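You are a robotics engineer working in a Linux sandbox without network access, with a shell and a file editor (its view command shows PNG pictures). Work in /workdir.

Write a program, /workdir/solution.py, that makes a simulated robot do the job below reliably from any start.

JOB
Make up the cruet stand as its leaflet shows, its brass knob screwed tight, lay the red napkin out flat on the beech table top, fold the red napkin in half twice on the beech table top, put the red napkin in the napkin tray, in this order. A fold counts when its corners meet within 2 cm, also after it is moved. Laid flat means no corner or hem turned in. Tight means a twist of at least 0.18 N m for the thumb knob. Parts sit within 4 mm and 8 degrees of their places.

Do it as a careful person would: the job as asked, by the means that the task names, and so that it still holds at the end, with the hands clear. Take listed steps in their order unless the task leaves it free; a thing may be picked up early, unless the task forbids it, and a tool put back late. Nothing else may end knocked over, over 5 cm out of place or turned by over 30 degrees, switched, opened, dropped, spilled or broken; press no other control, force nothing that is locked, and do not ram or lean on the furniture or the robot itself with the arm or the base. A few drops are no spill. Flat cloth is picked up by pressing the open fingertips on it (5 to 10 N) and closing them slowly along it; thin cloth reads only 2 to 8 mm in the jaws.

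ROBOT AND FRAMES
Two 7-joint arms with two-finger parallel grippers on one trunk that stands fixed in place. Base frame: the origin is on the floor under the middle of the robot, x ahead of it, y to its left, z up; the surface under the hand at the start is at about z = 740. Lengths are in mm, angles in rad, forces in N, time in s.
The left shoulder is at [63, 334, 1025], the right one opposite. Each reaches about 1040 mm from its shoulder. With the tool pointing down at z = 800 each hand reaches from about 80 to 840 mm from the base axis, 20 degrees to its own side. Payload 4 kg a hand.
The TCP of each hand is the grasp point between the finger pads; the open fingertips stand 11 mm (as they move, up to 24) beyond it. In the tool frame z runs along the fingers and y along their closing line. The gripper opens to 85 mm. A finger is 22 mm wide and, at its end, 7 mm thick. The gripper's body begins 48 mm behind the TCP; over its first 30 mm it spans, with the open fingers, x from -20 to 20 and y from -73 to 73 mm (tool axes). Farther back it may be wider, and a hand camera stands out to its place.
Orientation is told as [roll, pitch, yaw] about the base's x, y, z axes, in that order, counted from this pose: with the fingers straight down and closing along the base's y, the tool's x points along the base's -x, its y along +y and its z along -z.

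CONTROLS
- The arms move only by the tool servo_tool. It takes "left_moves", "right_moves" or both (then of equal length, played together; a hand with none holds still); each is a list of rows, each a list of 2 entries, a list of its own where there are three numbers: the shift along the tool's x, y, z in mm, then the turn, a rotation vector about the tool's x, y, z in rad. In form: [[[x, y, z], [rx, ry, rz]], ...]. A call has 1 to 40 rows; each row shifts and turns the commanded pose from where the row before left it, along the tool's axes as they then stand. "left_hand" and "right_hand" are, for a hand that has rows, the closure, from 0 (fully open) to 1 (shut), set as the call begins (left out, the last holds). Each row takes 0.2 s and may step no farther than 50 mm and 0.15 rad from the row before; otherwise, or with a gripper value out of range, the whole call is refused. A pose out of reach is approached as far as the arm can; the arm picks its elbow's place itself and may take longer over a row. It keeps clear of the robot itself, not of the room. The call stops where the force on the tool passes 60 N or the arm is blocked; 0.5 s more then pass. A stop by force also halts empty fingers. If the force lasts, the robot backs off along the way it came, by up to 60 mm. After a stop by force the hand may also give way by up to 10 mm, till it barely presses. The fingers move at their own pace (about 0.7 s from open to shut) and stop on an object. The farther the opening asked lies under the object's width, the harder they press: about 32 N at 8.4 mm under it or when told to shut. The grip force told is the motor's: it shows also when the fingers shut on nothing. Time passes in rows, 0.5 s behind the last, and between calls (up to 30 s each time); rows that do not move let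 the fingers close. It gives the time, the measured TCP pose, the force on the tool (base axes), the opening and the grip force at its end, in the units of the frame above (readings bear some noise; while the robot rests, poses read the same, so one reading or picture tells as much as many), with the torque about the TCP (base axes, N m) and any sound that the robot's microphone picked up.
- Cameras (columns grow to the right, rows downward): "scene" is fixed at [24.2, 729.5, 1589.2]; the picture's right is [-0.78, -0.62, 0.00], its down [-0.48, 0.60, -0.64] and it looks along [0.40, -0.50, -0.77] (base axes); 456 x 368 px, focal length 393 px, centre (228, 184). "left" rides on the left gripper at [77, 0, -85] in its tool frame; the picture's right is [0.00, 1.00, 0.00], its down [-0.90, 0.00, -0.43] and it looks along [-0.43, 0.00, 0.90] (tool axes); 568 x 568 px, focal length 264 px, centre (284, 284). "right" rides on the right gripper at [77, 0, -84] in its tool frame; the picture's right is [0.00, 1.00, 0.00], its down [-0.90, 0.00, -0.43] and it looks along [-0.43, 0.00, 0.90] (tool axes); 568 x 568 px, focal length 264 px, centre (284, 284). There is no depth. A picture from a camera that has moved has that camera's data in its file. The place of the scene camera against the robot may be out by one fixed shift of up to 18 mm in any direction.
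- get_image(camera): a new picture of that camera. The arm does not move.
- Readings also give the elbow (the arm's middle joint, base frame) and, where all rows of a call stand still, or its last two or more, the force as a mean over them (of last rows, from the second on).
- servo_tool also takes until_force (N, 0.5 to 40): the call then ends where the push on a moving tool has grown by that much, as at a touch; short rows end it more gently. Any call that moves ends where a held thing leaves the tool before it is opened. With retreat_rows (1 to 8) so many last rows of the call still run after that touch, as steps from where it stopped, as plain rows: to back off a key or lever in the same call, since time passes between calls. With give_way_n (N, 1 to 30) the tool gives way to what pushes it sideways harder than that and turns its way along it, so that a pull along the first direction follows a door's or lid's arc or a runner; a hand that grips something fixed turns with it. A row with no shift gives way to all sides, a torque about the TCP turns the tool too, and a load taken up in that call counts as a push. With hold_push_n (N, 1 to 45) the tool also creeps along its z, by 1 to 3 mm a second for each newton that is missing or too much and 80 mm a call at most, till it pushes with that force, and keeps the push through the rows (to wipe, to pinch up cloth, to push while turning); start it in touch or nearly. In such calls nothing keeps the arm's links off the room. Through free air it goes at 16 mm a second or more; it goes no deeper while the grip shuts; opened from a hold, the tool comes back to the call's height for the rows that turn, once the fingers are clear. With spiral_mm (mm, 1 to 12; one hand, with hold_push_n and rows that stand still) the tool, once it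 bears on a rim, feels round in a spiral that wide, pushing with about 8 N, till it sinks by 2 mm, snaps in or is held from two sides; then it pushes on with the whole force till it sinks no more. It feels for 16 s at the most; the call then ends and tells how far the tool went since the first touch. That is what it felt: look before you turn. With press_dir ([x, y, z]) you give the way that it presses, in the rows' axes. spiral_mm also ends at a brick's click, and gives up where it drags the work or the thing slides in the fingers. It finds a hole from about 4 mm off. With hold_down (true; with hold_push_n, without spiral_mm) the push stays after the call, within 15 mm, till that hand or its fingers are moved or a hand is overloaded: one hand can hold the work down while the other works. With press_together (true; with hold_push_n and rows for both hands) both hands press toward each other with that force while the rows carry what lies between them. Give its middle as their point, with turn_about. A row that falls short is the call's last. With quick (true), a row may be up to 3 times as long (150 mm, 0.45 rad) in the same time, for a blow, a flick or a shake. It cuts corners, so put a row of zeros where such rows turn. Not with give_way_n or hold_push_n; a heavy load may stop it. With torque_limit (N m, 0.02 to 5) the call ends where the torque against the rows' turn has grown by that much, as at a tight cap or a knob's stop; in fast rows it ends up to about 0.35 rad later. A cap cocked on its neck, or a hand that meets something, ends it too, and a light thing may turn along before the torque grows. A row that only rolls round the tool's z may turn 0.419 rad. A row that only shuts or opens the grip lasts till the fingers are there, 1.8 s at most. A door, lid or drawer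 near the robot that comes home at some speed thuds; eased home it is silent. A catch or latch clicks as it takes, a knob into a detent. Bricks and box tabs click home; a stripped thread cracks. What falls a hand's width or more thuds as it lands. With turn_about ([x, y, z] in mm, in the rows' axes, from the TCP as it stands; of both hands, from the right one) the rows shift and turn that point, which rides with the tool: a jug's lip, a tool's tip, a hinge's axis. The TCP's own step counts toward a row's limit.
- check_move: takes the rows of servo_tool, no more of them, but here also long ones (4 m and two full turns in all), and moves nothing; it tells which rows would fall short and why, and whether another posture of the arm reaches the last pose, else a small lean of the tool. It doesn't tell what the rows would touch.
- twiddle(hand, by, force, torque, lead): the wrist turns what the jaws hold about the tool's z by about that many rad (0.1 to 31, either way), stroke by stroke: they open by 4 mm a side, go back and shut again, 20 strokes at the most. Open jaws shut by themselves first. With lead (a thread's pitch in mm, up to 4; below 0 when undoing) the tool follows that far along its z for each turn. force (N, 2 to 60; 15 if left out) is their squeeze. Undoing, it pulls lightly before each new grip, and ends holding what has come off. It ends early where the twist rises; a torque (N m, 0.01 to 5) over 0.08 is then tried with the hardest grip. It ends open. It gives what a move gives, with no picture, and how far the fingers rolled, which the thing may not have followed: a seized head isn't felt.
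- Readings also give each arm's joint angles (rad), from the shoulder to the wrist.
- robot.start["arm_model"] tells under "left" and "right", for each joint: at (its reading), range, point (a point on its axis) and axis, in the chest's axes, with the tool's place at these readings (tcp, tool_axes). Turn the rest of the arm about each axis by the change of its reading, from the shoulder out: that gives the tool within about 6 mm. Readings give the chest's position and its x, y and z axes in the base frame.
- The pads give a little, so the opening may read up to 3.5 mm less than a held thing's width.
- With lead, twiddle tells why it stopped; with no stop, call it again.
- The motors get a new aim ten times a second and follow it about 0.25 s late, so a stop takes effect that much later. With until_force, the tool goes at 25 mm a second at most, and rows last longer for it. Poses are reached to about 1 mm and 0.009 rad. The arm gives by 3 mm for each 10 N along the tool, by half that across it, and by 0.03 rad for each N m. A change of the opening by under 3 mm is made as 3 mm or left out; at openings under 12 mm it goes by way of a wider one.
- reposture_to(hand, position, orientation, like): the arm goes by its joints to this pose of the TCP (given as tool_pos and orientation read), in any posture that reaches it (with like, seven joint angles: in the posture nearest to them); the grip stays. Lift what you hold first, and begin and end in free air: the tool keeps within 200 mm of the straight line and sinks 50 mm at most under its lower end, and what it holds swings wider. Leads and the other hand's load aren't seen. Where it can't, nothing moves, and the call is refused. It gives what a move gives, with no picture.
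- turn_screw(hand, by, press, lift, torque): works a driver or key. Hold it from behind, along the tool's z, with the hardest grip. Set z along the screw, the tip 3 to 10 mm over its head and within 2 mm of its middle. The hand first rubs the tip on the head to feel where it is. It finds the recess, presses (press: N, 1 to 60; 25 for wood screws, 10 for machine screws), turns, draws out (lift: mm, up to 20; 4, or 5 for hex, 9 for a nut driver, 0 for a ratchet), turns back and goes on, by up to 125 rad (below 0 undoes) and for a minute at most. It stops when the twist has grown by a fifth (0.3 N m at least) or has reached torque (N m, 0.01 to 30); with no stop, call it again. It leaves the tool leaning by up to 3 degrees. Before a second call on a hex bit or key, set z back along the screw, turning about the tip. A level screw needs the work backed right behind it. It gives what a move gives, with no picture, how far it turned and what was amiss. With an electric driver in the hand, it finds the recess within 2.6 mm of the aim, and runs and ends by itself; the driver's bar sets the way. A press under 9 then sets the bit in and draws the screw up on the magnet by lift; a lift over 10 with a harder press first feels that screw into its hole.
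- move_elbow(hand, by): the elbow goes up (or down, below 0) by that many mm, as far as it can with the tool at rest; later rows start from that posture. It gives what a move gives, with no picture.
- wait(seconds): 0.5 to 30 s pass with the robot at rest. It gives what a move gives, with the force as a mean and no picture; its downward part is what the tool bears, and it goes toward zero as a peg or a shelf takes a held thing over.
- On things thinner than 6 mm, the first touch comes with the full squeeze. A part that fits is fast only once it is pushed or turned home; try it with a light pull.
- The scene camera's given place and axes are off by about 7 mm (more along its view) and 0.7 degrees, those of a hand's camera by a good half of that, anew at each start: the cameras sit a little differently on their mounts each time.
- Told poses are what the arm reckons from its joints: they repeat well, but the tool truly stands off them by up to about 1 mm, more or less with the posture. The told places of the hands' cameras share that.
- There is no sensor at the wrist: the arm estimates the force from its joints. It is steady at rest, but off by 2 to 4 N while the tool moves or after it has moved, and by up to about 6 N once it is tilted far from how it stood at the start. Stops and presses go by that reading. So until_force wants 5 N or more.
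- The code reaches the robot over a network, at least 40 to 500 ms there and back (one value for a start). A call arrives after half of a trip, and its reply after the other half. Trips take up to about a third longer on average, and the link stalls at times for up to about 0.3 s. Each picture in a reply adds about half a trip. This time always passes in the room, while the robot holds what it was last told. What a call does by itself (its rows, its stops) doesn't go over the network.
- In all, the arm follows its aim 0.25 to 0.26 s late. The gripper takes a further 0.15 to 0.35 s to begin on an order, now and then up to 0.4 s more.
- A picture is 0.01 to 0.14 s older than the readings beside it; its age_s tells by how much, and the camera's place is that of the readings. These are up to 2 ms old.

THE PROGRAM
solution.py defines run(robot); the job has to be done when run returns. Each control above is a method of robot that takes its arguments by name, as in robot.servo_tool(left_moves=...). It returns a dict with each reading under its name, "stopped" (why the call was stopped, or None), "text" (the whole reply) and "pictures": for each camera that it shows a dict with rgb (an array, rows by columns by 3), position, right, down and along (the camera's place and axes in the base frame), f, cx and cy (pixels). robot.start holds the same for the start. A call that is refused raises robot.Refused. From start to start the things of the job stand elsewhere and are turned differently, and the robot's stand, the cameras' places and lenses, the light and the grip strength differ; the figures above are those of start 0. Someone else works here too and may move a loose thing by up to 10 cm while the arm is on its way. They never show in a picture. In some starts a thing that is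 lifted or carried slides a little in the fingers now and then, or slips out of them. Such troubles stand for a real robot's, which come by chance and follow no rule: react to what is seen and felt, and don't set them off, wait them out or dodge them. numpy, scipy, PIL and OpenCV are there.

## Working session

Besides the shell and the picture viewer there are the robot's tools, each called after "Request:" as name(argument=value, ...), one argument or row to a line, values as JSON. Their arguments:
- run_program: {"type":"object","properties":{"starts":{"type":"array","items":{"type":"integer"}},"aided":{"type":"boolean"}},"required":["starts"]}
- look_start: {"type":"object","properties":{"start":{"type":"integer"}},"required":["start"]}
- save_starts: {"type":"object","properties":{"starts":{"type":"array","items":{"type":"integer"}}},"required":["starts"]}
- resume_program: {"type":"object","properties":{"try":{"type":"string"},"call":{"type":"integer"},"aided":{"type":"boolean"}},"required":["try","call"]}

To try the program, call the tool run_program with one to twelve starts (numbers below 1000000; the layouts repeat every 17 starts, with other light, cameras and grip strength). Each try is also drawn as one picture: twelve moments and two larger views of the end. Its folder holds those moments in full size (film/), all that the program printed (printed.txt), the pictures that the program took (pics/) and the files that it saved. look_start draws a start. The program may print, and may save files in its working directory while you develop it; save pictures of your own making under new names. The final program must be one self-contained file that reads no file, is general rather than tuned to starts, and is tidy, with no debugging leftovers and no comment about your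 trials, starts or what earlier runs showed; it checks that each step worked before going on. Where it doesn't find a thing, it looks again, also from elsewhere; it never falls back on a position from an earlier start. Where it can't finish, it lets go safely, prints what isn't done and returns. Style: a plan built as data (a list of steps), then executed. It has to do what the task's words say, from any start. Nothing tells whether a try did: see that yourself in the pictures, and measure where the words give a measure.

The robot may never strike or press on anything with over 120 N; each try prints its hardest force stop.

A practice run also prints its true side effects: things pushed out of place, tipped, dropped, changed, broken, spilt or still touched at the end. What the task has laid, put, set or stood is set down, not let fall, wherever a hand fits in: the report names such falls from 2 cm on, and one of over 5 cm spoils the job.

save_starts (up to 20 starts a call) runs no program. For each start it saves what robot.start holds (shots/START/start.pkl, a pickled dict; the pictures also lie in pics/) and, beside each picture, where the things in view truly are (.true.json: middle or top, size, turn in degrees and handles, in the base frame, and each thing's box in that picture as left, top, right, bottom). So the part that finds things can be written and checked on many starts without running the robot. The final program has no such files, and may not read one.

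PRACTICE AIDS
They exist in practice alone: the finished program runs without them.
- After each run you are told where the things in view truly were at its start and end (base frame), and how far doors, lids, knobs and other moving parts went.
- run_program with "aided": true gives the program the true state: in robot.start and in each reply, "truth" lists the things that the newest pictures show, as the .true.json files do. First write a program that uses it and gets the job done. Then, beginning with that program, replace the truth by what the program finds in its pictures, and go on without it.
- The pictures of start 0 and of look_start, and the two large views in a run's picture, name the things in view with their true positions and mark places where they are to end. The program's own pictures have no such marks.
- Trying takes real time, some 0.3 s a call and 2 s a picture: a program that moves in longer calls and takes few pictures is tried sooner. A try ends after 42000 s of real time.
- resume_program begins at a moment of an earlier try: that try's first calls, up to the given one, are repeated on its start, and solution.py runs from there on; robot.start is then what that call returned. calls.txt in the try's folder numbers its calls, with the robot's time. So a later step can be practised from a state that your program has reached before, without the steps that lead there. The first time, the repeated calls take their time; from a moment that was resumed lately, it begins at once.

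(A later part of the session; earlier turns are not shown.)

```bash
cd /workdir && cat src/g_hands.py src/y_plan.py src/z_dev.py
```

```text
# ---------------------------------------------------------------- handling cloth

SIDES = {"left": 1, "right": -1}
OTHER = {"left": "right", "right": "left"}
AHEAD, LEFTWARD = np.eye(3)[:2]


def tips_at(point, axes, opening=0.0):
    """The pose that puts the fingertips at a point."""
    return np.asarray(point, float) - axes[:, 2] * tip_reach(opening), axes


def stance(anchors, outward, axes, inner, outer, height=0.0, tilt=0.0):
    """Poses and opening that put the pads so far outward of {hand: anchor}, the outer finger raised by a tilt."""
    opening, lean = outer - inner, turn(across(outward) * -tilt)
    offset = outward * (inner + opening / 2 * np.cos(tilt)) + UP * (height + (opening / 2 + 7) * abs(np.sin(tilt)))
    return {h: tips_at(point + offset, lean @ axes[h], opening) for h, point in anchors.items()}, opening


def crosswise(points, way):
    """The direction from the right hand's point to the left one's, and the one square to it that is nearest to `way`."""
    line = unit(at(points["left"] - points["right"], 0))
    return line, across(line) * np.sign(across(line) @ way)


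def facing(line):
    """Tool axes that close along a line from right to left, with the camera ahead."""
    return down(bearing(line) + np.pi / 2)


def clamp_way(edge, way, tab):
    """Poses and openings for taking an edge that juts over the table's: leaned far along `way`, the camera on the table's side."""
    axes = down(bearing(way) + np.pi / 2 * np.sign(way[1]), 0.92 + 0.05 * way[1], bearing(-way))
    edge, closing, stances = edge + tab * min(way[0], 0) * AHEAD, axes[:, 1] * np.sign(axes[2, 1]), []
    for inward, height, opening in ((-30, 35, 72), (-30, -42, 72), (tab - 2, -42, 72), (tab - 2, -18, 38), (tab - 1, -4, 16), (tab, 5, 0)):
        shy = max(5 + way[0] * (90 - inward), 0) * (opening > 20)
        stances.append((tips_at(edge - inward * way - shy * AHEAD + height * UP + opening / 2 * closing, axes, opening), opening))
    return stances


JUT = {"left": 28.0, "right": 33.0}  # how far a corner is slid over the table's edge
TAB = {"left": 24.0, "right": 32.0}  # how deep it is taken between the pads


class ClothHands:
    """The ways in which the fingers take, carry and let go of cloth."""

    def __init__(self, place):
        self.place, self.body = place, place.body
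        self.holding, self.shortfall, self.idle_forces = (), 0, {hand: [0.0] for hand in HANDS}

    def tips(self, hand):
        position, axes = self.body.pose(hand)
        return position + axes[:, 2] * tip_reach(self.body.width(hand))

    def reaching(self, hand, point, axes, opening=0.0):
        """The pose with the fingertips at a point, leaned as far as it takes to reach there."""
        axes = self.body.leaning(hand, tips_at(point, axes, opening)[0], axes, 0.985)
        return tips_at(point, axes, opening)

    def level_axes(self, hand, point, closing):
        """Tool axes that close along a level direction, leaned about it as far as it takes to reach a point."""
        arm = self.body.arms[hand]
        outward = across(closing) * np.sign(across(closing) @ (point - arm.shoulder))
        leaned = [down(bearing(outward), lean) for lean in np.arange(0, 0.8, 0.04)]
        return next((axes for axes in leaned if arm.stretch(*tips_at(point + 50 * UP, axes)) < 0.98), leaned[-1])

    def empty(self, hands):
        return [hand for hand in hands if self.body.width(hand) < 0.2]

    def check_hold(self):
        for hand in self.empty(self.holding):
            raise Failed(f"the napkin is not in the {hand} hand")

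    def lead(self, points, axes, step=20.0, **options):
        """Move the shut fingertips of one hand or both straight to {hand: point}, keeping hold of the cloth."""
        poses = {h: self.reaching(h, p, axes[h]) for h, p in points.items()}
        for _ in range(2):
            touched = self.body.move(poses, step, **options)
            self.check_hold()
            if touched or not self.body.now["stopped"]:
                break
        return touched

    def cramped(self, hand, position, axes):
        """Whether the wrist would be nearer to the shoulder than the elbow allows."""
        return self.body.arms[hand].stretch(position, axes) < 0.365

    def tipped(self, points, axes):
        """These axes for {hand: point} close by the robot, the wrists tipped forward as far as the elbows need."""
        for lean in np.arange(0, 0.5, 0.04):
            tipped = {hand: turn(LEFTWARD * lean) @ axes[hand] for hand in points}
            if not any(self.cramped(hand, *tips_at(point - 12 * AHEAD, tipped[hand])) for hand, point in points.items()):
                break
        return tipped

    def lead_close(self, points, axes):
        self.lead(points, self.tipped(points, axes))

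    def carry(self, middle, line, span, height, step=20.0, **options):
        """Bring both hands onto a line, so high above the table."""
        points = {hand: at(middle + sign * span / 2 * line, TABLE + height) for hand, sign in SIDES.items()}
        return self.lead(points, dict.fromkeys(HANDS, facing(line)), step, **options)

    def pull(self):
        return (self.body.force("right") - self.body.force("left"))[1]

    def tauten(self, middle, height, widest):
        """Draw the hands apart till the cloth between them is straight, and tell their distance."""
        span, slack = 0.0, self.pull()
        for _ in range(3):
            touched = self.carry(middle, LEFTWARD, widest, height, 10, until_force=5)
            before, span = span, apart(*map(self.tips, HANDS))
            if not touched or span - before < 15 or before and self.pull() > slack + 7:
                break
        DEV(self, f"taut{span:.0f}", 2)
        return span - 8

    def hover(self, poses, opening):
        """Bring the hands, from their own sides, over some poses, and tell what they see from there."""
        middle = np.mean([p for p, _ in poses.values()], 0)
        for hand, (position, axes) in sorted(poses.items(), reverse=True):
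            self.place.travel(hand, at(position + 50 * unit(position - middle), CLEAR), axes, opening=opening)
        self.assume({h: self.reaching(h, at(p, TABLE + 70), r) for h, (p, r) in poses.items()}, opening)
        return {hand: self.place.look(hand) for hand in poses}

    def descend(self, poses, opening):
        self.assume(poses, opening, 30)
        for hand, pose in poses.items():
            self.body.settle(hand, *pose, 1.0)
            self.idle_forces[hand].append(self.body.force(hand)[2])

    def reading(self, hands, force):
        """What these hands read when they truly press with a force."""
        return float(force + np.clip(max(np.median(self.idle_forces[hand][-5:]) for hand in hands) - 0.5, 0, 5))

    def assume(self, poses, opening, step=45.0):
        self.body.move(poses, step, opening=dict.fromkeys(poses, opening))

    def bear(self, stances, force):
        """Press down on the cloth in the first stance, and keep pressing while the fingers go through the others."""
        body = self.body
        for (last, _), (poses, opening) in zip([stances[0], *stances], stances):
            rows = 7 if poses is last else 3
            body.play({h: [(at(p, body.aim[h][0][2] + min(p[2] - last[h][0][2], 0)), r)] * rows for h, (p, r) in poses.items()},
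                      dict.fromkeys(poses, opening), hold_push_n=self.reading(poses, force))
            body.aim.update({hand: body.pose(hand) for hand in poses})
            DEV(self, f"w{opening:.0f}", 3)

    def squeeze(self, hands, **options):
        """Fingers that met thin cloth may rest on it lightly: ease them and shut again till they press."""
        body = self.body
        for _ in range(3):
            light = {h: body.width(h) + 2.5 for h in hands if body.now[h + "_grip_force"] < 16 and not self.empty([h])}
            for openings in (light, dict.fromkeys(light, 0)) if light else ():
                body.play({hand: [body.aim[hand]] for hand in light}, openings, **options)

    def pinch(self, cloth, points, closing, axes, opening=48, thickest=np.inf):
        """Gather the cloth at {hand: point} between the fingertips.

        A hand that misses tries again farther in, and one that gets too many layers farther out."""
        poses, _ = stance({h: p + 8 * UP for h, p in points.items()}, closing, axes, -opening / 2, opening / 2)
        views, width = self.hover(poses, opening), self.body.width
        poses = {h: (p + cloth.shift_in(views[h], p), r) for h, (p, r) in poses.items()}
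        self.descend(poses, opening)
        self.holding = tuple(points)
        for force, most in ((6.5, thickest), (8, thickest), (9, np.inf), (10, np.inf)):
            self.bear([(poses, opening), (poses, 0)], force)
            self.squeeze(poses)
            thick = [hand for hand in poses if 3.2 < width(hand) <= most]
            if thick:
                self.rise(thick, 16)
            poses = {h: (p + (7 if width(h) < 0.6 else -7) * unit(at(cloth.middle - p, 0)), r)
                     for h, (p, r) in poses.items() if not 0.6 <= width(h) <= most}
            if not poses:
                return
            log(">>   missed", *((h, width(h)) for h in poses))
            self.rise(poses, 14)
            self.assume({h: (p + 6 * UP, r) for h, (p, r) in poses.items()}, opening)
            self.assume(poses, opening)
        raise Failed("the fingers do not get hold of the napkin")

    def set_down(self, middle, way, span, beyond=(0, 0, 0, 0, 0)):
        """Land two pinched corners, coming from so far beyond and moving inward, so that their tips trail out."""
        line = across(way) * np.sign(across(way)[1])
        for along, height, wider in zip(beyond, (27, 18, 9, 4, 4), (4, -14, -30, -26, 0)):
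            self.carry(middle + along * way, line, span + wider, height, 8)
        DEV(self, "laid", 2)
        self.unpinch(line)

    def unpinch(self, line):
        """Press both pinches on the table and open them outward, which draws their ridges flat."""
        poses, self.holding = dict(self.body.aim), ()
        self.bear([({h: (p + SIDES[h] * opening / 2 * line, r) for h, (p, r) in poses.items()}, opening)
                   for opening in (0, 18, 36, 52)], 6)
        DEV(self, "unpinched", 2)
        self.rise(poses)

    def slide(self, hand, point, goal, yaws):
        """Press the open fingertips on the folded cloth, and slide and turn it with all its layers."""
        ends = [at(end, TABLE + 9) for end in (point, goal)]
        upright = self.tipped({hand: min(ends, key=lambda end: apart(end, self.body.arms[hand].shoulder))}, {hand: down(np.pi)})[hand]
        start, end = (tips_at(tips, turn(UP * yaw) @ upright, 64) for tips, yaw in zip(ends, yaws))
        self.place.travel(hand, *start, opening=64)
        self.descend({hand: start}, 64)
        self.bear([({hand: start}, 64)], 7)
        self.body.go(hand, at(end[0], self.body.aim[hand][0][2]), end[1], step=10, swing=0.05, hold_push_n=self.reading([hand], 7))
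        self.rise([hand])

    def rise(self, hands, by=70):
        self.body.move({h: self.reaching(h, self.tips(h) + by * UP, self.body.aim[h][1], self.body.width(h)) for h in hands})

    def clamping(self, hand, edge, cloud, least_yaw):
        """The direction to lean to and the stances for a clamp for which the arm has room, if there is one."""
        for yaw in np.arange(0.2, least_yaw, -0.05):
            way = heading(SIDES[hand] * (np.pi / 2 + yaw))
            stances = clamp_way(edge, way, TAB[hand])
            if not any(self.cramped(hand, *pose) for pose, _ in stances) \
                    and all(clearance(*pose, opening, cloud) > 1 for pose, opening in stances[1:3]):
                return way, stances
        return None

    def clamp(self, hand, edge, cloud, thinnest, lift=False):
        """Take a corner that juts over the table's edge by its faces: one finger lifts it from below, the other comes down on it."""
        body, clamping = self.body, self.clamping(hand, edge, cloud, -0.3)
        if clamping is None:
            raise Failed("the arm has no room to take the corner")
        way, stances = clamping
        position, axes = stances[0][0]
        log(">>   way", way.round(2), axes[2, 2].round(2))
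        self.assume({hand: (at(position, 1000), axes)}, 72)
        for index, (pose, opening) in enumerate(stances):
            self.assume({hand: pose}, opening, 10 if index else 30)
            if not index:
                body.call("move_elbow", hand=hand, by=200)
                log(">>   elbow", body.now[hand + "_elbow"], body.joints(hand))
                if body.joints(hand)[1] < 0:
                    raise Failed("the arm's shoulder has turned over")
            DEV(self, f"c{opening}", 2)
        self.holding = hand,
        self.squeeze([hand])
        self.check_hold()
        if body.width(hand) < thinnest or lift and self.leaves_layer(hand, edge, way):
            self.assume({hand: stances[-1][0]}, 0, 10)
            self.release(hand, way)
            self.shortfall = (self.shortfall + 5) % 15
            raise Failed("the fingers did not take all layers")
        self.shortfall = 0
        return way

    def leaves_layer(self, hand, edge, way):
        """Lift a clamped corner, and tell whether a layer has stayed on the table under it."""
        self.body.shift(hand, 36 * UP - 6 * way, step=12)
        under = at(edge, LYING) + mesh(np.arange(16, 34, 2), -SIDES[hand] * np.arange(8, 22, 2), 0).reshape(-1, 3)
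        red = self.place.look(hand).tint_at("red", under) > 0
        log(">>   behind", red.mean().round(2))
        DEV(self, "lifted")
        return red.mean() > 0.3

    def clasp(self, cloth, hand, edge, outward, axes):
        """Take the folded cloth beside its spine: one finger pins it while the other pushes its edge up to that one."""
        view = self.hover(*stance({hand: edge}, outward, {hand: axes}, -31, 8))[hand]
        pins = {hand: at(edge + cloth.shift_in(view, edge) - 31 * outward, TABLE + 10)}
        stances = [stance(pins, outward, {hand: axes}, 0, w, tilt=-2 / (w + 7)) for w in (39, 31, 23, 16)]
        self.descend(*stances[0])
        self.bear(stances, 7)
        position, axes = self.body.aim[hand]
        self.bear([({hand: (position - 5 * outward, axes)}, 0)], 4)
        self.holding += hand,
        self.squeeze([hand])
        self.check_hold()
        DEV(self, "clasped")

    def release(self, hand, ahead, sweep=0):
        """Open the fingers without pushing on the cloth behind or under them, sweep its end ahead, and rise."""
        self.holding, axes = tuple(other for other in self.holding if other != hand), self.body.aim[hand][1]
        point = self.tips(hand) + 14 * ahead + 18 * abs(axes[2, 1]) * UP
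        for by in sorted({0, sweep}):
            self.assume({hand: self.reaching(hand, point + by * (ahead - 0.4 * UP), axes, 36)}, 36, 7)
        DEV(self, "released" + hand, 2)
        self.rise([hand], 70)

    def part(self):
        """Raise both hands off the cloth and draw each to its own side."""
        body = self.body
        here = {hand: body.aim[hand][0] for hand in HANDS}
        gap = apart(*here.values())
        if gap < 330:
            away = unit(at(here["left"] - here["right"], 0)) * max(20, 100 - gap / 2)
            inward = AHEAD * max(self.place.table.front + 170 - max(point[0] for point in here.values()), 0)
            for rise, spread in ((CLEAR + 20, away), (CLEAR + 60, away + 20 * unit(away) + 110 * LEFTWARD)):
                goals = {h: at(here[h] + s * spread + inward, max(here[h][2], rise)) for h, s in SIDES.items()}
                body.move({h: (p, body.leaning(h, p, facing(-body.aim[h][1][:, 1]), 0.985)) for h, p in goals.items()})


# ---------------------------------------------------------------- the plan

Step = collections.namedtuple("Step", "name action let_go back", defaults=[0])
TRIES = 5


def make_plan(cruet, napkin):
    """The steps in their order, each with its way to free the hands and how many steps to go back after a failure."""
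    def fitting(shape):
        return functools.partial(cruet.fit, shape)

    def checking(length, width):
        return functools.partial(napkin.check_shape, length, width)

    return [Step("find the cruet stand and its parts", cruet.survey, cruet.let_go),
            Step("put the post over the rod", fitting(POST), cruet.let_go),
            Step("start the knob on the thread", cruet.start_knob, cruet.let_go),
            Step("screw the knob down", cruet.tighten_knob, cruet.let_go),
            Step("bring the wells within reach", cruet.bring_stand_in_reach, cruet.let_go),
            *(Step(f"put the {shape.name} in its well", fitting(shape), cruet.let_go) for shape in BOTTLES),
            Step("make room on the beech top", cruet.clear_stand_away, cruet.let_go),
            Step("make sure the knob is tight", cruet.tighten_knob, cruet.let_go),
            Step("check the cruet stand", cruet.check, cruet.let_go),
            Step("find the tray and the basket", napkin.survey, napkin.let_go),
            Step("lay the napkin out flat", napkin.lay_flat, napkin.let_go),
            Step("fold the napkin in half", napkin.fold_once, napkin.let_go, back=1),
            Step("check the first fold", checking(SIDE, HALF), napkin.let_go, back=2),
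            Step("fold the napkin in half again", napkin.fold_twice, napkin.let_go, back=1),
            Step("check the second fold", checking(HALF, HALF), napkin.let_go, back=4),
            Step("put the napkin in the tray", napkin.stow, napkin.let_go, back=1),
            Step("check the napkin in the tray", napkin.check_tray, napkin.let_go, back=6)]


def carry_out(step):
    """Do a step and tell whether it worked; if it did not, the hands are freed."""
    try:
        log("== STEP", step.name, _n[0])
        step.action()
        return True
    except Failed as trouble:
        print(f"Trouble with '{step.name}': {trouble}")
        log("!! FAILED", step.name, _n[0], trouble)
    try:
        step.let_go()
    except Failed as trouble:
        print(f"Trouble while letting go: {trouble}")
        log("!! LETGO", trouble)
    return False


def execute(plan, index=0):
    failures = collections.Counter()
    while index < len(plan):
        step = plan[index]
        if carry_out(step):
            index += 1
            continue
        failures[step.name] += 1
        if failures[step.name] >= TRIES:
            print("Not done:", "; ".join(left.name for left in plan[index:]))
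            return
        index -= step.back
    print("All steps are done.")


def run(robot):
    place = Workplace(robot)
    cruet = Cruet(place)
    execute(make_plan(cruet, Napkin(place, cruet)))

# ---- development aids
import time as _time, json as _json, pickle as _pickle, os as _os
_call=Body.call
_n=[0]
def log(*a):
    with open('log.txt','a') as f: _print(*a,file=f)
import builtins as _b
_print=_b.print
def _logged(self,control,**a):
    t=_time.time(); r=_call(self,control,**a); _n[0]+=1
    hs=[h for h in HANDS if h+'_moves' in a or a.get('hand')==h]
    if control=='get_image':
        if SAVE_PICS:
            c=dict(r['pictures'][a['camera']]); c['png']=cv2.imencode('.jpg',c.pop('rgb'),[cv2.IMWRITE_JPEG_QUALITY,93,cv2.IMWRITE_JPEG_SAMPLING_FACTOR,cv2.IMWRITE_JPEG_SAMPLING_FACTOR_444])[1]
            with open('data.pkl','ab') as f: _pickle.dump(dict(n=_n[0],cam=a['camera'],pic=c,truth=r.get('truth'),tag=TAG[0],now={k:v for k,v in self.now.items() if k.startswith(('left_','right_'))}),f)
        n=[t for t in (r.get('truth') or []) if t['name']=='red napkin']
        if DEV_LOG: log(f'#{_n[0]}   pic',a['camera'],*([n[0].get('own_corners'),n[0].get('lies_open')] if n else []))
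        return r
    extra={k:str(v)[:150] for k,v in r.items() if not k.startswith(('left_','right_','chest','left joints','right joints','stopped')) and k not in('text','truth','pictures','time_s')}
    if DEV_LOG and 'time_s' in r: log(f"#{_n[0]} {r['time_s']} {control[:5]}",*[f"{h[0].upper()}{len(a.get(h+'_moves',[]))} {np.round(r[h+'_tool_pos'],1).tolist()} {np.round(r[h+'_orientation'],2).tolist()} q{np.round(r[h+'_joint angles'][3:],1).tolist()} F{np.round(r[h+'_wrist_force']).astype(int).tolist()} w{r[h+'_grip_width']} g{r[h+'_grip_force']}" for h in hs],(r['stopped'] or '')[:75],f'[{_time.time()-t:.0f}s]',extra or '')
    return r
DEV_LOG=True
SAVE_PICS=True
TAG=['']
Body.call=_logged
_init=Body.__init__
def _init2(self,robot):
    if 'arm_model' not in robot.start:
        robot.start['arm_model']=_pickle.load(open('/workdir/shots/0/start.pkl','rb'))['arm_model']
    if 'left_tool_pos' not in robot.start: robot.start.update(robot.wait(seconds=0.5))
    _init(self,robot)
Body.__init__=_init2
def thing(b,name):
    for t in b.now.get('truth') or []:
        if t['name']==name and 'centre' in t: return t
def pic(b,c): return b.call('get_image',camera=c)['pictures'][c]
def DEV(*a): pass
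```

```bash
cd /workdir && cat src/f_cloth.py src/d_place.py; cat exp/loop.py; cat v4.py; cat vv.py
```

```text
# ---------------------------------------------------------------- seeing the napkin

SIDE, CELL, LYING = 318.0, 19.7, TABLE + 1
Peak = collections.namedtuple("Peak", "point inward likeness")


def across(way):
    """The level direction to the left of another."""
    return np.cross(UP, unit(at(way, 0)))


def disc(radius):
    return cv2.getStructuringElement(cv2.MORPH_ELLIPSE, (2 * radius + 1,) * 2)


class Cloth:
    """The napkin as some views show it: mapped from straight above, a millimetre to a cell."""

    def __init__(self, views, middle, half=330, level=LYING, least=2500):
        self.views, self.level = views, level
        self.origin = at(middle, level) - [half, half, 0]
        self.plane = self.origin + mesh(np.arange(2 * half), np.arange(2 * half), 0)
        red = (mean_tint(views, "red", self.plane) > 0).astype(np.uint8)
        labels, count = ndimage.label(cv2.morphologyEx(red, cv2.MORPH_CLOSE, disc(9)))
        sizes = np.bincount(labels.ravel(), minlength=2)[1:]
        if sizes.max() < least:
            raise Failed("the napkin was not found")
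        self.mask = ndimage.binary_fill_holes(labels == sizes.argmax() + 1)
        self.area, self.middle = float(self.mask.sum()), self.plane[self.mask].mean(0)
        border = max(cv2.findContours(self.mask.astype(np.uint8), cv2.RETR_EXTERNAL, cv2.CHAIN_APPROX_NONE)[0], key=len)
        self.outline = self.plane[border[:, 0, 1], border[:, 0, 0]]

    def covers(self, points):
        return pick(self.mask.astype(np.float32), (points - self.origin)[..., 1::-1]) > 0.5

    def is_whole(self):
        """Whether the views reach beyond the outline all round."""
        beyond = self.outline + 12 * np.array([unit(way) for way in self.outline - self.middle])
        return np.mean(sum(view.sees(beyond) for view in self.views) < 0.5) < 0.02

    def shift_in(self, view, near):
        """How far off a later, closer view has the cloth around a point."""
        points = at(near, self.level) + mesh(*[np.arange(-70, 71, 2)] * 2, 0).reshape(-1, 3)
        points = points[np.all([view.sees(points + 7 * way) > 0.9 for way in ring(4)], 0)]
        seen = Cloth([view], near, 110, self.level, 600).covers(points)
        shifts = mesh(*[np.arange(-9, 10)] * 2, 0).reshape(-1, 3)
        misses = [np.mean(seen != self.covers(points - shift)) + 0.0012 * np.linalg.norm(shift) for shift in shifts]
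        if min(misses) > 0.5 * seen.mean():
            raise Failed("the napkin is no longer where it was")
        return shifts[np.argmin(misses)]

    def directions(self):
        """The two directions of its edges that are nearest to ahead and to the left."""
        angle = np.radians(cv2.minAreaRect(self.outline[:, :2].astype(np.float32))[2])
        return heading(wrap(4 * angle) / 4), heading(wrap(4 * angle) / 4 + np.pi / 2)

    def flaws(self, least):
        """The outward directions of those corners of the spread napkin that are rumpled or turned in."""
        sound, first = [peak.point for peak in self.peaks() if peak.likeness > least], bearing(sum(self.directions()))
        ways = [heading(first + quarter * np.pi / 2) for quarter in range(4)]
        return [way for way in ways if all(apart(point, self.tip(way)) > 25 for point in sound)]

    def paleness(self, points):
        """From 0 on the red ground to 1 on a stripe."""
        seen = sum(view.sees(points) for view in self.views)
        redness = sum(pick(view.colours()[..., 1], view.project(points)) * view.sees(points) for view in self.views)
        return np.clip((0.65 - redness / np.maximum(seen, 1e-3)) / 0.5, 0, 1) * (seen > 0.9) * self.covers(points)

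    def on_stripe(self, point, way, reach=24):
        """The nearest point on a stripe that runs about along `way` near a point."""
        offsets = np.arange(-reach, reach + 0.1, 0.5)
        patch = at(point, self.level) + offsets[:, None, None] * across(way) + np.arange(-9, 10)[:, None] * unit(at(way, 0))
        profile = ndimage.gaussian_filter1d(np.median(self.paleness(patch), 1), 5)
        if np.ptp(profile) < 0.2:
            raise Failed("the napkin's middle stripe cannot be made out")
        return at(point, self.level) + offsets[profile.argmax()] * across(way)

    def edge(self, point, way):
        """Where the cloth ends, going from a point on it along `way`."""
        line = at(point, self.level) + np.outer(np.arange(0, 400, 0.5), unit(at(way, 0)))
        return line[np.argmin(self.covers(line))]

    def extent(self, point, way, aside, offsets):
        """How far the cloth reaches from a point along `way`, as a mean over some lines so far to one side."""
        return np.mean([self.edge(point + offset * aside, way) - point for offset in offsets], 0) @ way

    def straight_end(self, point, sense):
        """How far the outline runs about straight from a point of it, in one sense of going round."""
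        line = np.roll(self.outline, -np.argmin(np.linalg.norm(self.outline - point, axis=1)), 0)[::4 * sense]
        bent = (n for n in range(10, len(line)) if np.abs((line[:n] - point) @ across(line[n] - point)).max() > 16)
        return line[next(bent, 10) - 4]

    def tip(self, way):
        """The point of the outline that lies farthest along a direction."""
        return self.outline[np.argmax(self.outline @ way)]

    def corner(self, first, second):
        """Where the two edges meet that face these directions; a curled tip does not count."""
        tip, normals, levels = self.tip(first + second), [], []
        for facing, other in ((first, second), (second, first)):
            lines = tip - np.arange(14, 62, 2)[:, None, None] * other - np.arange(-25, 25, 0.5)[:, None] * facing
            covered = self.covers(lines)
            rim = lines[np.arange(len(lines)), covered.argmax(1)]
            rim = rim[covered.any(1) & ~covered[:, 0] & (sum(view.sees(rim + 4 * facing) for view in self.views) > 0.9)]
            if len(rim) < 10:
                return tip
            slope, level = np.polyfit(rim @ other, rim @ facing, 1)
            normals.append((facing - slope * other)[:2])
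            levels.append(level)
        return at(np.linalg.solve(normals, levels), self.level)

    def peaks(self):
        """The jutting points of the outline, each with its likeness to a flat, pointed corner of the napkin."""
        line = ndimage.gaussian_filter1d(self.outline, 2, axis=0, mode="wrap")
        before, after = np.roll(line, 30, 0) - line, np.roll(line, -30, 0) - line
        sharpness = (before * after).sum(1) / np.linalg.norm(before, axis=1) / np.linalg.norm(after, axis=1)
        sharpness[~self.covers(line + (before + after) / 3)] = -1
        peaks = []
        for index in np.flatnonzero((sharpness == ndimage.maximum_filter1d(sharpness, 50, mode="wrap")) & (sharpness > -0.8)):
            ways = [unit(line[(index + 56 * sign) % len(line)] - line[(index + 12 * sign) % len(line)]) for sign in (1, -1)]
            steps = np.arange(6, 74, 2.0)
            patch = line[index] + steps[:, None, None] * ways[0] + steps[:, None] * ways[1]
            pale, likeness = self.paleness(patch), 0.0
            for first, second in itertools.product(np.arange(30, 46, 2), repeat=2):
                stripes = np.add.outer(np.abs(steps - first) < 3, np.abs(steps - second) < 3)
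                likeness = max(likeness, np.corrcoef(stripes.ravel(), pale.ravel() + 1e-6 * stripes.ravel())[0, 1])
            likeness *= self.covers(patch).mean() ** 2 * np.clip(2.5 - 3 * abs(ways[0] @ ways[1]), 0, 1)
            inward, around = unit(before[index] + after[index]), mesh(*[np.arange(-32, 33)] * 2, 0)
            depths = around[self.covers(line[index] + around)] @ unit(ways[0] + ways[1])
            likeness *= np.interp(np.sum(depths < depths.min() + 10), [190, 240], [1, 0.6])
            peaks.append(Peak(line[index], inward, likeness))
        return peaks

    def top_corner(self, first, second):
        """The top layer's corner that faces two directions, reckoned from the nearest crossing of its stripes."""
        steps = np.arange(0, 115)
        patch = self.corner(first, second) - steps[:, None, None] * first - steps[:, None] * second
        pale = self.paleness(patch)
        arms = np.min([np.roll(ndimage.gaussian_filter(pale, np.roll([5, 2], axis)), shift, axis)
                       for axis in (0, 1) for shift in (-11, 11)], 0) - 0.0015 * np.add.outer(steps, steps)
        if arms[20:95, 20:95].max() < 0.1:
            raise Failed("the top layer's corner does not lie flat")
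        point = patch[20:95, 20:95].reshape(-1, 3)[arms[20:95, 20:95].argmax()]
        for way in (first, second):
            point = (self.on_stripe(point + 13 * way, way, 9) + self.on_stripe(point - 13 * way, way, 9)) / 2
        return point + 2 * CELL * sum(unit(self.on_stripe(point + 22 * way, way, 12) - self.on_stripe(point - 14 * way, way, 12))
                                      for way in (first, second))


# ---------------------------------------------------------------- the workplace

CLEAR = ROD_TOP + 24
PARKED = {"left": (at([480, 420], 1080), down(np.pi)), "right": (at([480, -400], 1080), down(-1.2))}
EASY = {"left": down(0.6), "right": down(-0.6)}


class Workplace:
    """The robot at the table: looking, and crossing the table above all that stands on it."""

    def __init__(self, robot):
        self.body = Body(robot)
        self.eyes = {hand: Eye() for hand in HANDS}
        self.table = None

    def look(self, hand):
        picture = self.body.call("get_image", camera=hand)["pictures"][hand]
        return View(picture, self.eyes[hand], self.body.pose(hand), self.body.width(hand))

    def travel(self, hand, position, axes, level=CLEAR + 14, opening=None, then=()):
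        """Cross to above a position; an empty hand that gets stuck on the way is untangled at its home."""
        try:
            self.cross(hand, position, axes, level, opening, then)
        except OutOfReach:
            if opening is None:
                raise
            here = self.body.aim[hand][0]
            self.body.untangle(hand, at((here + 3 * PARKED[hand][0]) / 4, 1100), down(bearing(axes[:, 1]) - np.pi / 2))
            self.cross(hand, position, axes, level, opening, then)

    def cross(self, hand, position, axes, level, opening, then):
        """Rise to a level and cross to above a position; the hand turns only well back from the leaflet."""
        body = self.body
        here, start_axes = body.aim[hand]
        start, end = at(here, max(here[2], level)), at(position, max(position[2], level))

        def kept_back(point):
            limit = self.table.leaflet_foot - 40 + 0.37 * (point[2] - 900) if self.table else np.inf
            return np.r_[min(point[0], limit), point[1:]] if point[2] < 1040 else point

        for point, wanted, crossing in ((start, start_axes, False), (kept_back(start), start_axes, False),
                                        (kept_back(end), axes, True), (end, axes, False)):
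            if crossing or np.linalg.norm(point - body.aim[hand][0]) > 1:
                body.go(hand, point, body.leaning(hand, point, wanted, 0.985), unwind=crossing,
                        opening=opening if crossing else None, then=[(position, axes), *then])

    def view_from(self, hand, position, axes):
        self.travel(hand, position, axes, opening=FULL_OPENING)
        return self.look(hand)

    def lower(self, hand, position, axes, force=10):
        """Go down to a pose, feeling for things in the way."""
        for _ in range(3):
            before = self.body.pose(hand)[0]
            if not self.body.go(hand, position, axes, step=20, until_force=force):
                return
            if np.linalg.norm(self.body.pose(hand)[0] - before) < 6:
                break
        raise Failed(f"something is in the way of the {hand} hand")

    def withdraw(self, hand):
        """Raise an empty hand clear of the table, whatever posture it was left in."""
        position, axes = self.body.aim[hand]
        self.travel(hand, position, axes, CLEAR + 60, opening=self.body.width(hand))
        self.travel(hand, position, EASY[hand], CLEAR + 60, opening=FULL_OPENING)

    def park(self, hand):
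        """Take a hand out of the way, and right its elbow if that has drifted to one side."""
        self.travel(hand, *PARKED[hand], opening=FULL_OPENING)
        if abs(self.body.joints(hand)[2]) > 0.8:
            with contextlib.suppress(Failed):
                self.body.untangle(hand, *PARKED[hand])
VERB[0]=2
DEVCAMS.update(clasped='r',landed='l',lifted='r'); _D=DEV
def DEV(o,tag,*a):
    if tag not in('c72','c38','c16','goal','pulled','drag','releasedright','releasedleft','over0.5','over0.06','over0.18','over0.33','over0.7','open'): _D(o,tag,*a)
T0=_time.time(); CAP=52*60
_lg=Body.call
def _capped(self,control,**a):
    if _time.time()-T0>CAP: log('!! TIME CAP'); raise SystemExit
    return _lg(self,control,**a)
Body.call=_capped
TRIES=3
def pairs(C):
    return min(max(np.linalg.norm(C[a]-C[b]),np.linalg.norm(C[c]-C[d])) for a,b,c,d in ((0,1,3,2),(0,3,1,2)))
def attempt(nk,name,f):
    def g():
        try: f()
        except (Failed,SystemExit): raise
        except Exception:
            import traceback; log('!! EXC',traceback.format_exc()); raise Failed('exception')
    ok=carry_out(Step(name,g,nk.let_go)); log(f'>> == {name}: {ok} call {_n[0]} real {(_time.time()-T0)/60:.0f} min'); return ok
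def packet_views(nk,tag,h):
    s=SIDES[h]; cl=nk.cloth; a,l=cl.directions(); c=cl.corner(s*l,-a); TAG[0]=tag; R=down(np.pi); b=nk.body
    try:
        nk.place.park('left' if h=='right' else 'right')
        for k,off in enumerate(([-10,0,0],[-10,s*110,0])):
            p=at(c+off,806); R=nk.hands.tipped({h:p},{h:down(np.pi)})[h]
            if not k: nk.place.travel(h,at(p,CLEAR),R,opening=85)
            b.go(h,*nk.hands.reaching(h,p,R,85)); nk.place.look(h)
        nk.hands.rise([h],110)
    except Failed as e: log('!! views',e)
    TAG[0]=''
def rounds(nk):
    b=nk.body
    while True:
        if not attempt(nk,'flat',nk.lay_flat):
            if corners(b)[:,2].max()<500: return
            continue
        if not attempt(nk,'fold1',nk.fold_once): continue
        for _ in range(2):
            attempt(nk,'check1',lambda:nk.check_shape(SIDE,HALF)); g=pairs(corners(b)); log('>> RESULT1',round(g))
            if not _: [packet_views(nk,'strip',h) for h in HANDS[::-1]]
            ok=g<=24 and spread(corners(b))>200 and attempt(nk,'fold2',nk.fold_twice)
            if ok or g>24: break
        if not ok: continue
        attempt(nk,'check2',lambda:nk.check_shape(HALF,HALF)); g=spread(corners(b)); log('>> RESULT2',g); packet_views(nk,'packet','right')
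        if g>30: continue
        nk.place.park('left')
        if not attempt(nk,'stow',nk.stow): continue
        attempt(nk,'check3',lambda:(nk.check_tray(),packet_views(nk,'tray_top','right'))); log('>> RESULT3',spread(corners(b)))
        nk.place.withdraw('right')
def run(robot):
    place=Workplace(robot); cruet=Cruet(place); nk=Napkin(place,cruet); plan=make_plan(cruet,nk)
    execute(plan[:[s.name for s in plan].index('lay the napkin out flat')]); log(f'>> == cruet done {len(cruet.fitted)} real {(_time.time()-T0)/60:.0f} min')
    if nk.spot is not None: rounds(nk)
exec(open('/workdir/vv.py').read())
def feats(v,c,z,first,second):
    cl=Cloth([v],c,110,z,600)
    t=cl.tip(first+second); near=cl.outline[np.linalg.norm(cl.outline-t,axis=1)<42]
    S=[near[np.argmax(near@w)] for w in (first+0.38*second,second+0.38*first)]
    pale=ndimage.gaussian_filter(cl.paleness(cl.plane).astype(np.float32),1.5)
    steps=np.arange(22,76); X=(t-steps[:,None,None]*first-steps[:,None]*second).reshape(-1,3)
    sc=[];D=[]
    for w,L in ((first,31),(second,31),(-first,21),(-second,21)):
        ways=np.array([turn(UP*a)@w for a in np.linspace(-.4,.4,17)])
        P=X[:,None,None]+ways[:,None]*np.arange(5,L,2.5)[:,None]
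        a=pick(pale,(P-cl.origin)[...,1::-1].reshape(len(X),-1,2)).reshape(P.shape[:3]); a=(a.mean(2)+a.min(2))/2
        sc.append(a.max(1)); D.append(ways[a.argmax(1)])
    sc=np.array(sc); i=(sc.min(0)+sc.mean(0)).argmax()
    return S,[X[i]+2*CELL*((1-k)*(first+second)+k*(D[0][i]+D[1][i])) for k in (0,.5,1)],t,sc[:2,i].min()/sc[:,i].max()
R=[];Er=[]
for kind,over,z in (('c_packet','packet',745),('c_tray_top','stowed',750),('c_strip','strip',743)):
    V=list(dataset(kind)); O=list(dataset(over))
    for a in V[::2]:
        o=max((o for o in O if o.run==a.run and o.n<a.n),key=lambda o:o.n); big=Cloth([o],a.C.mean(0),330,z); ah,le=big.directions(); s=SIDES[a.cam]
        C=a.C if over!='strip' else a.C[np.argsort(-s*a.C[:,1])[:2]]
        try: S,T,t,q=feats(a,big.tip(s*le-ah),z,-ah,s*le)
        except Failed: continue
        Er.append([over=='strip']+[(x-C[C[:,2].argmax()])@w for x in T for w in (-ah,s*le)])
        R.append((over=='strip',spread(C*[1,1,0]),spread(C),a.run[-3:]+a.cam[0],round(apart(*S)),[round(max(apart(x,p) for p in S+[t])) for x in T],round(q*100),tile(a,t+[25,-25*s,0],z,n=190,txt=f'{a.run[-3:]} {spread(C)}',marks=S+[T[1]])))
R.sort(key=lambda r:r[:3])
for r in R: print(*r[1:-1],end=' | ')
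Er=np.array(Er)
for k in (0,1): e=Er[Er[:,0]==k,1:]; m=np.median(e,0); print('\n',m.round(1),(1.48*np.median(np.abs(e-m),0)).round(1))
sheet([r[-1] for r in R if r[0]][-20:],10)
exec(open('/workdir/dv.py').read())
def spread(C): return int(max(np.linalg.norm(p-q) for p in C for q in C))
def tile(v,c,z,half=60,n=260,C=None,txt='',marks=()):
    g=(np.arange(n)-(n-1)/2)*half*2/n; im=top(v,mesh(c[0]-g,c[1]-g,z)).copy(); cam=v.camera()[0]
    im=np.clip(im*1.35,0,255).astype(np.uint8)
    uv=lambda k:(int(n/2+(c[1]-k[1])*n/2/half),int(n/2+(c[0]-k[0])*n/2/half))
    for k in (v.C if C is None else C):
        k=cam+(k-cam)*(z-cam[2])/(k[2]-cam[2]); cv2.circle(im,uv(k),2,(0,255,255),-1)
    for k,col in zip(marks,((0,255,0),(255,255,0),(255,0,255))): cv2.drawMarker(im,uv(k),col,cv2.MARKER_CROSS,9,1)
    cv2.putText(im,txt,(3,14),0,.5,(255,255,0),1); return im
```

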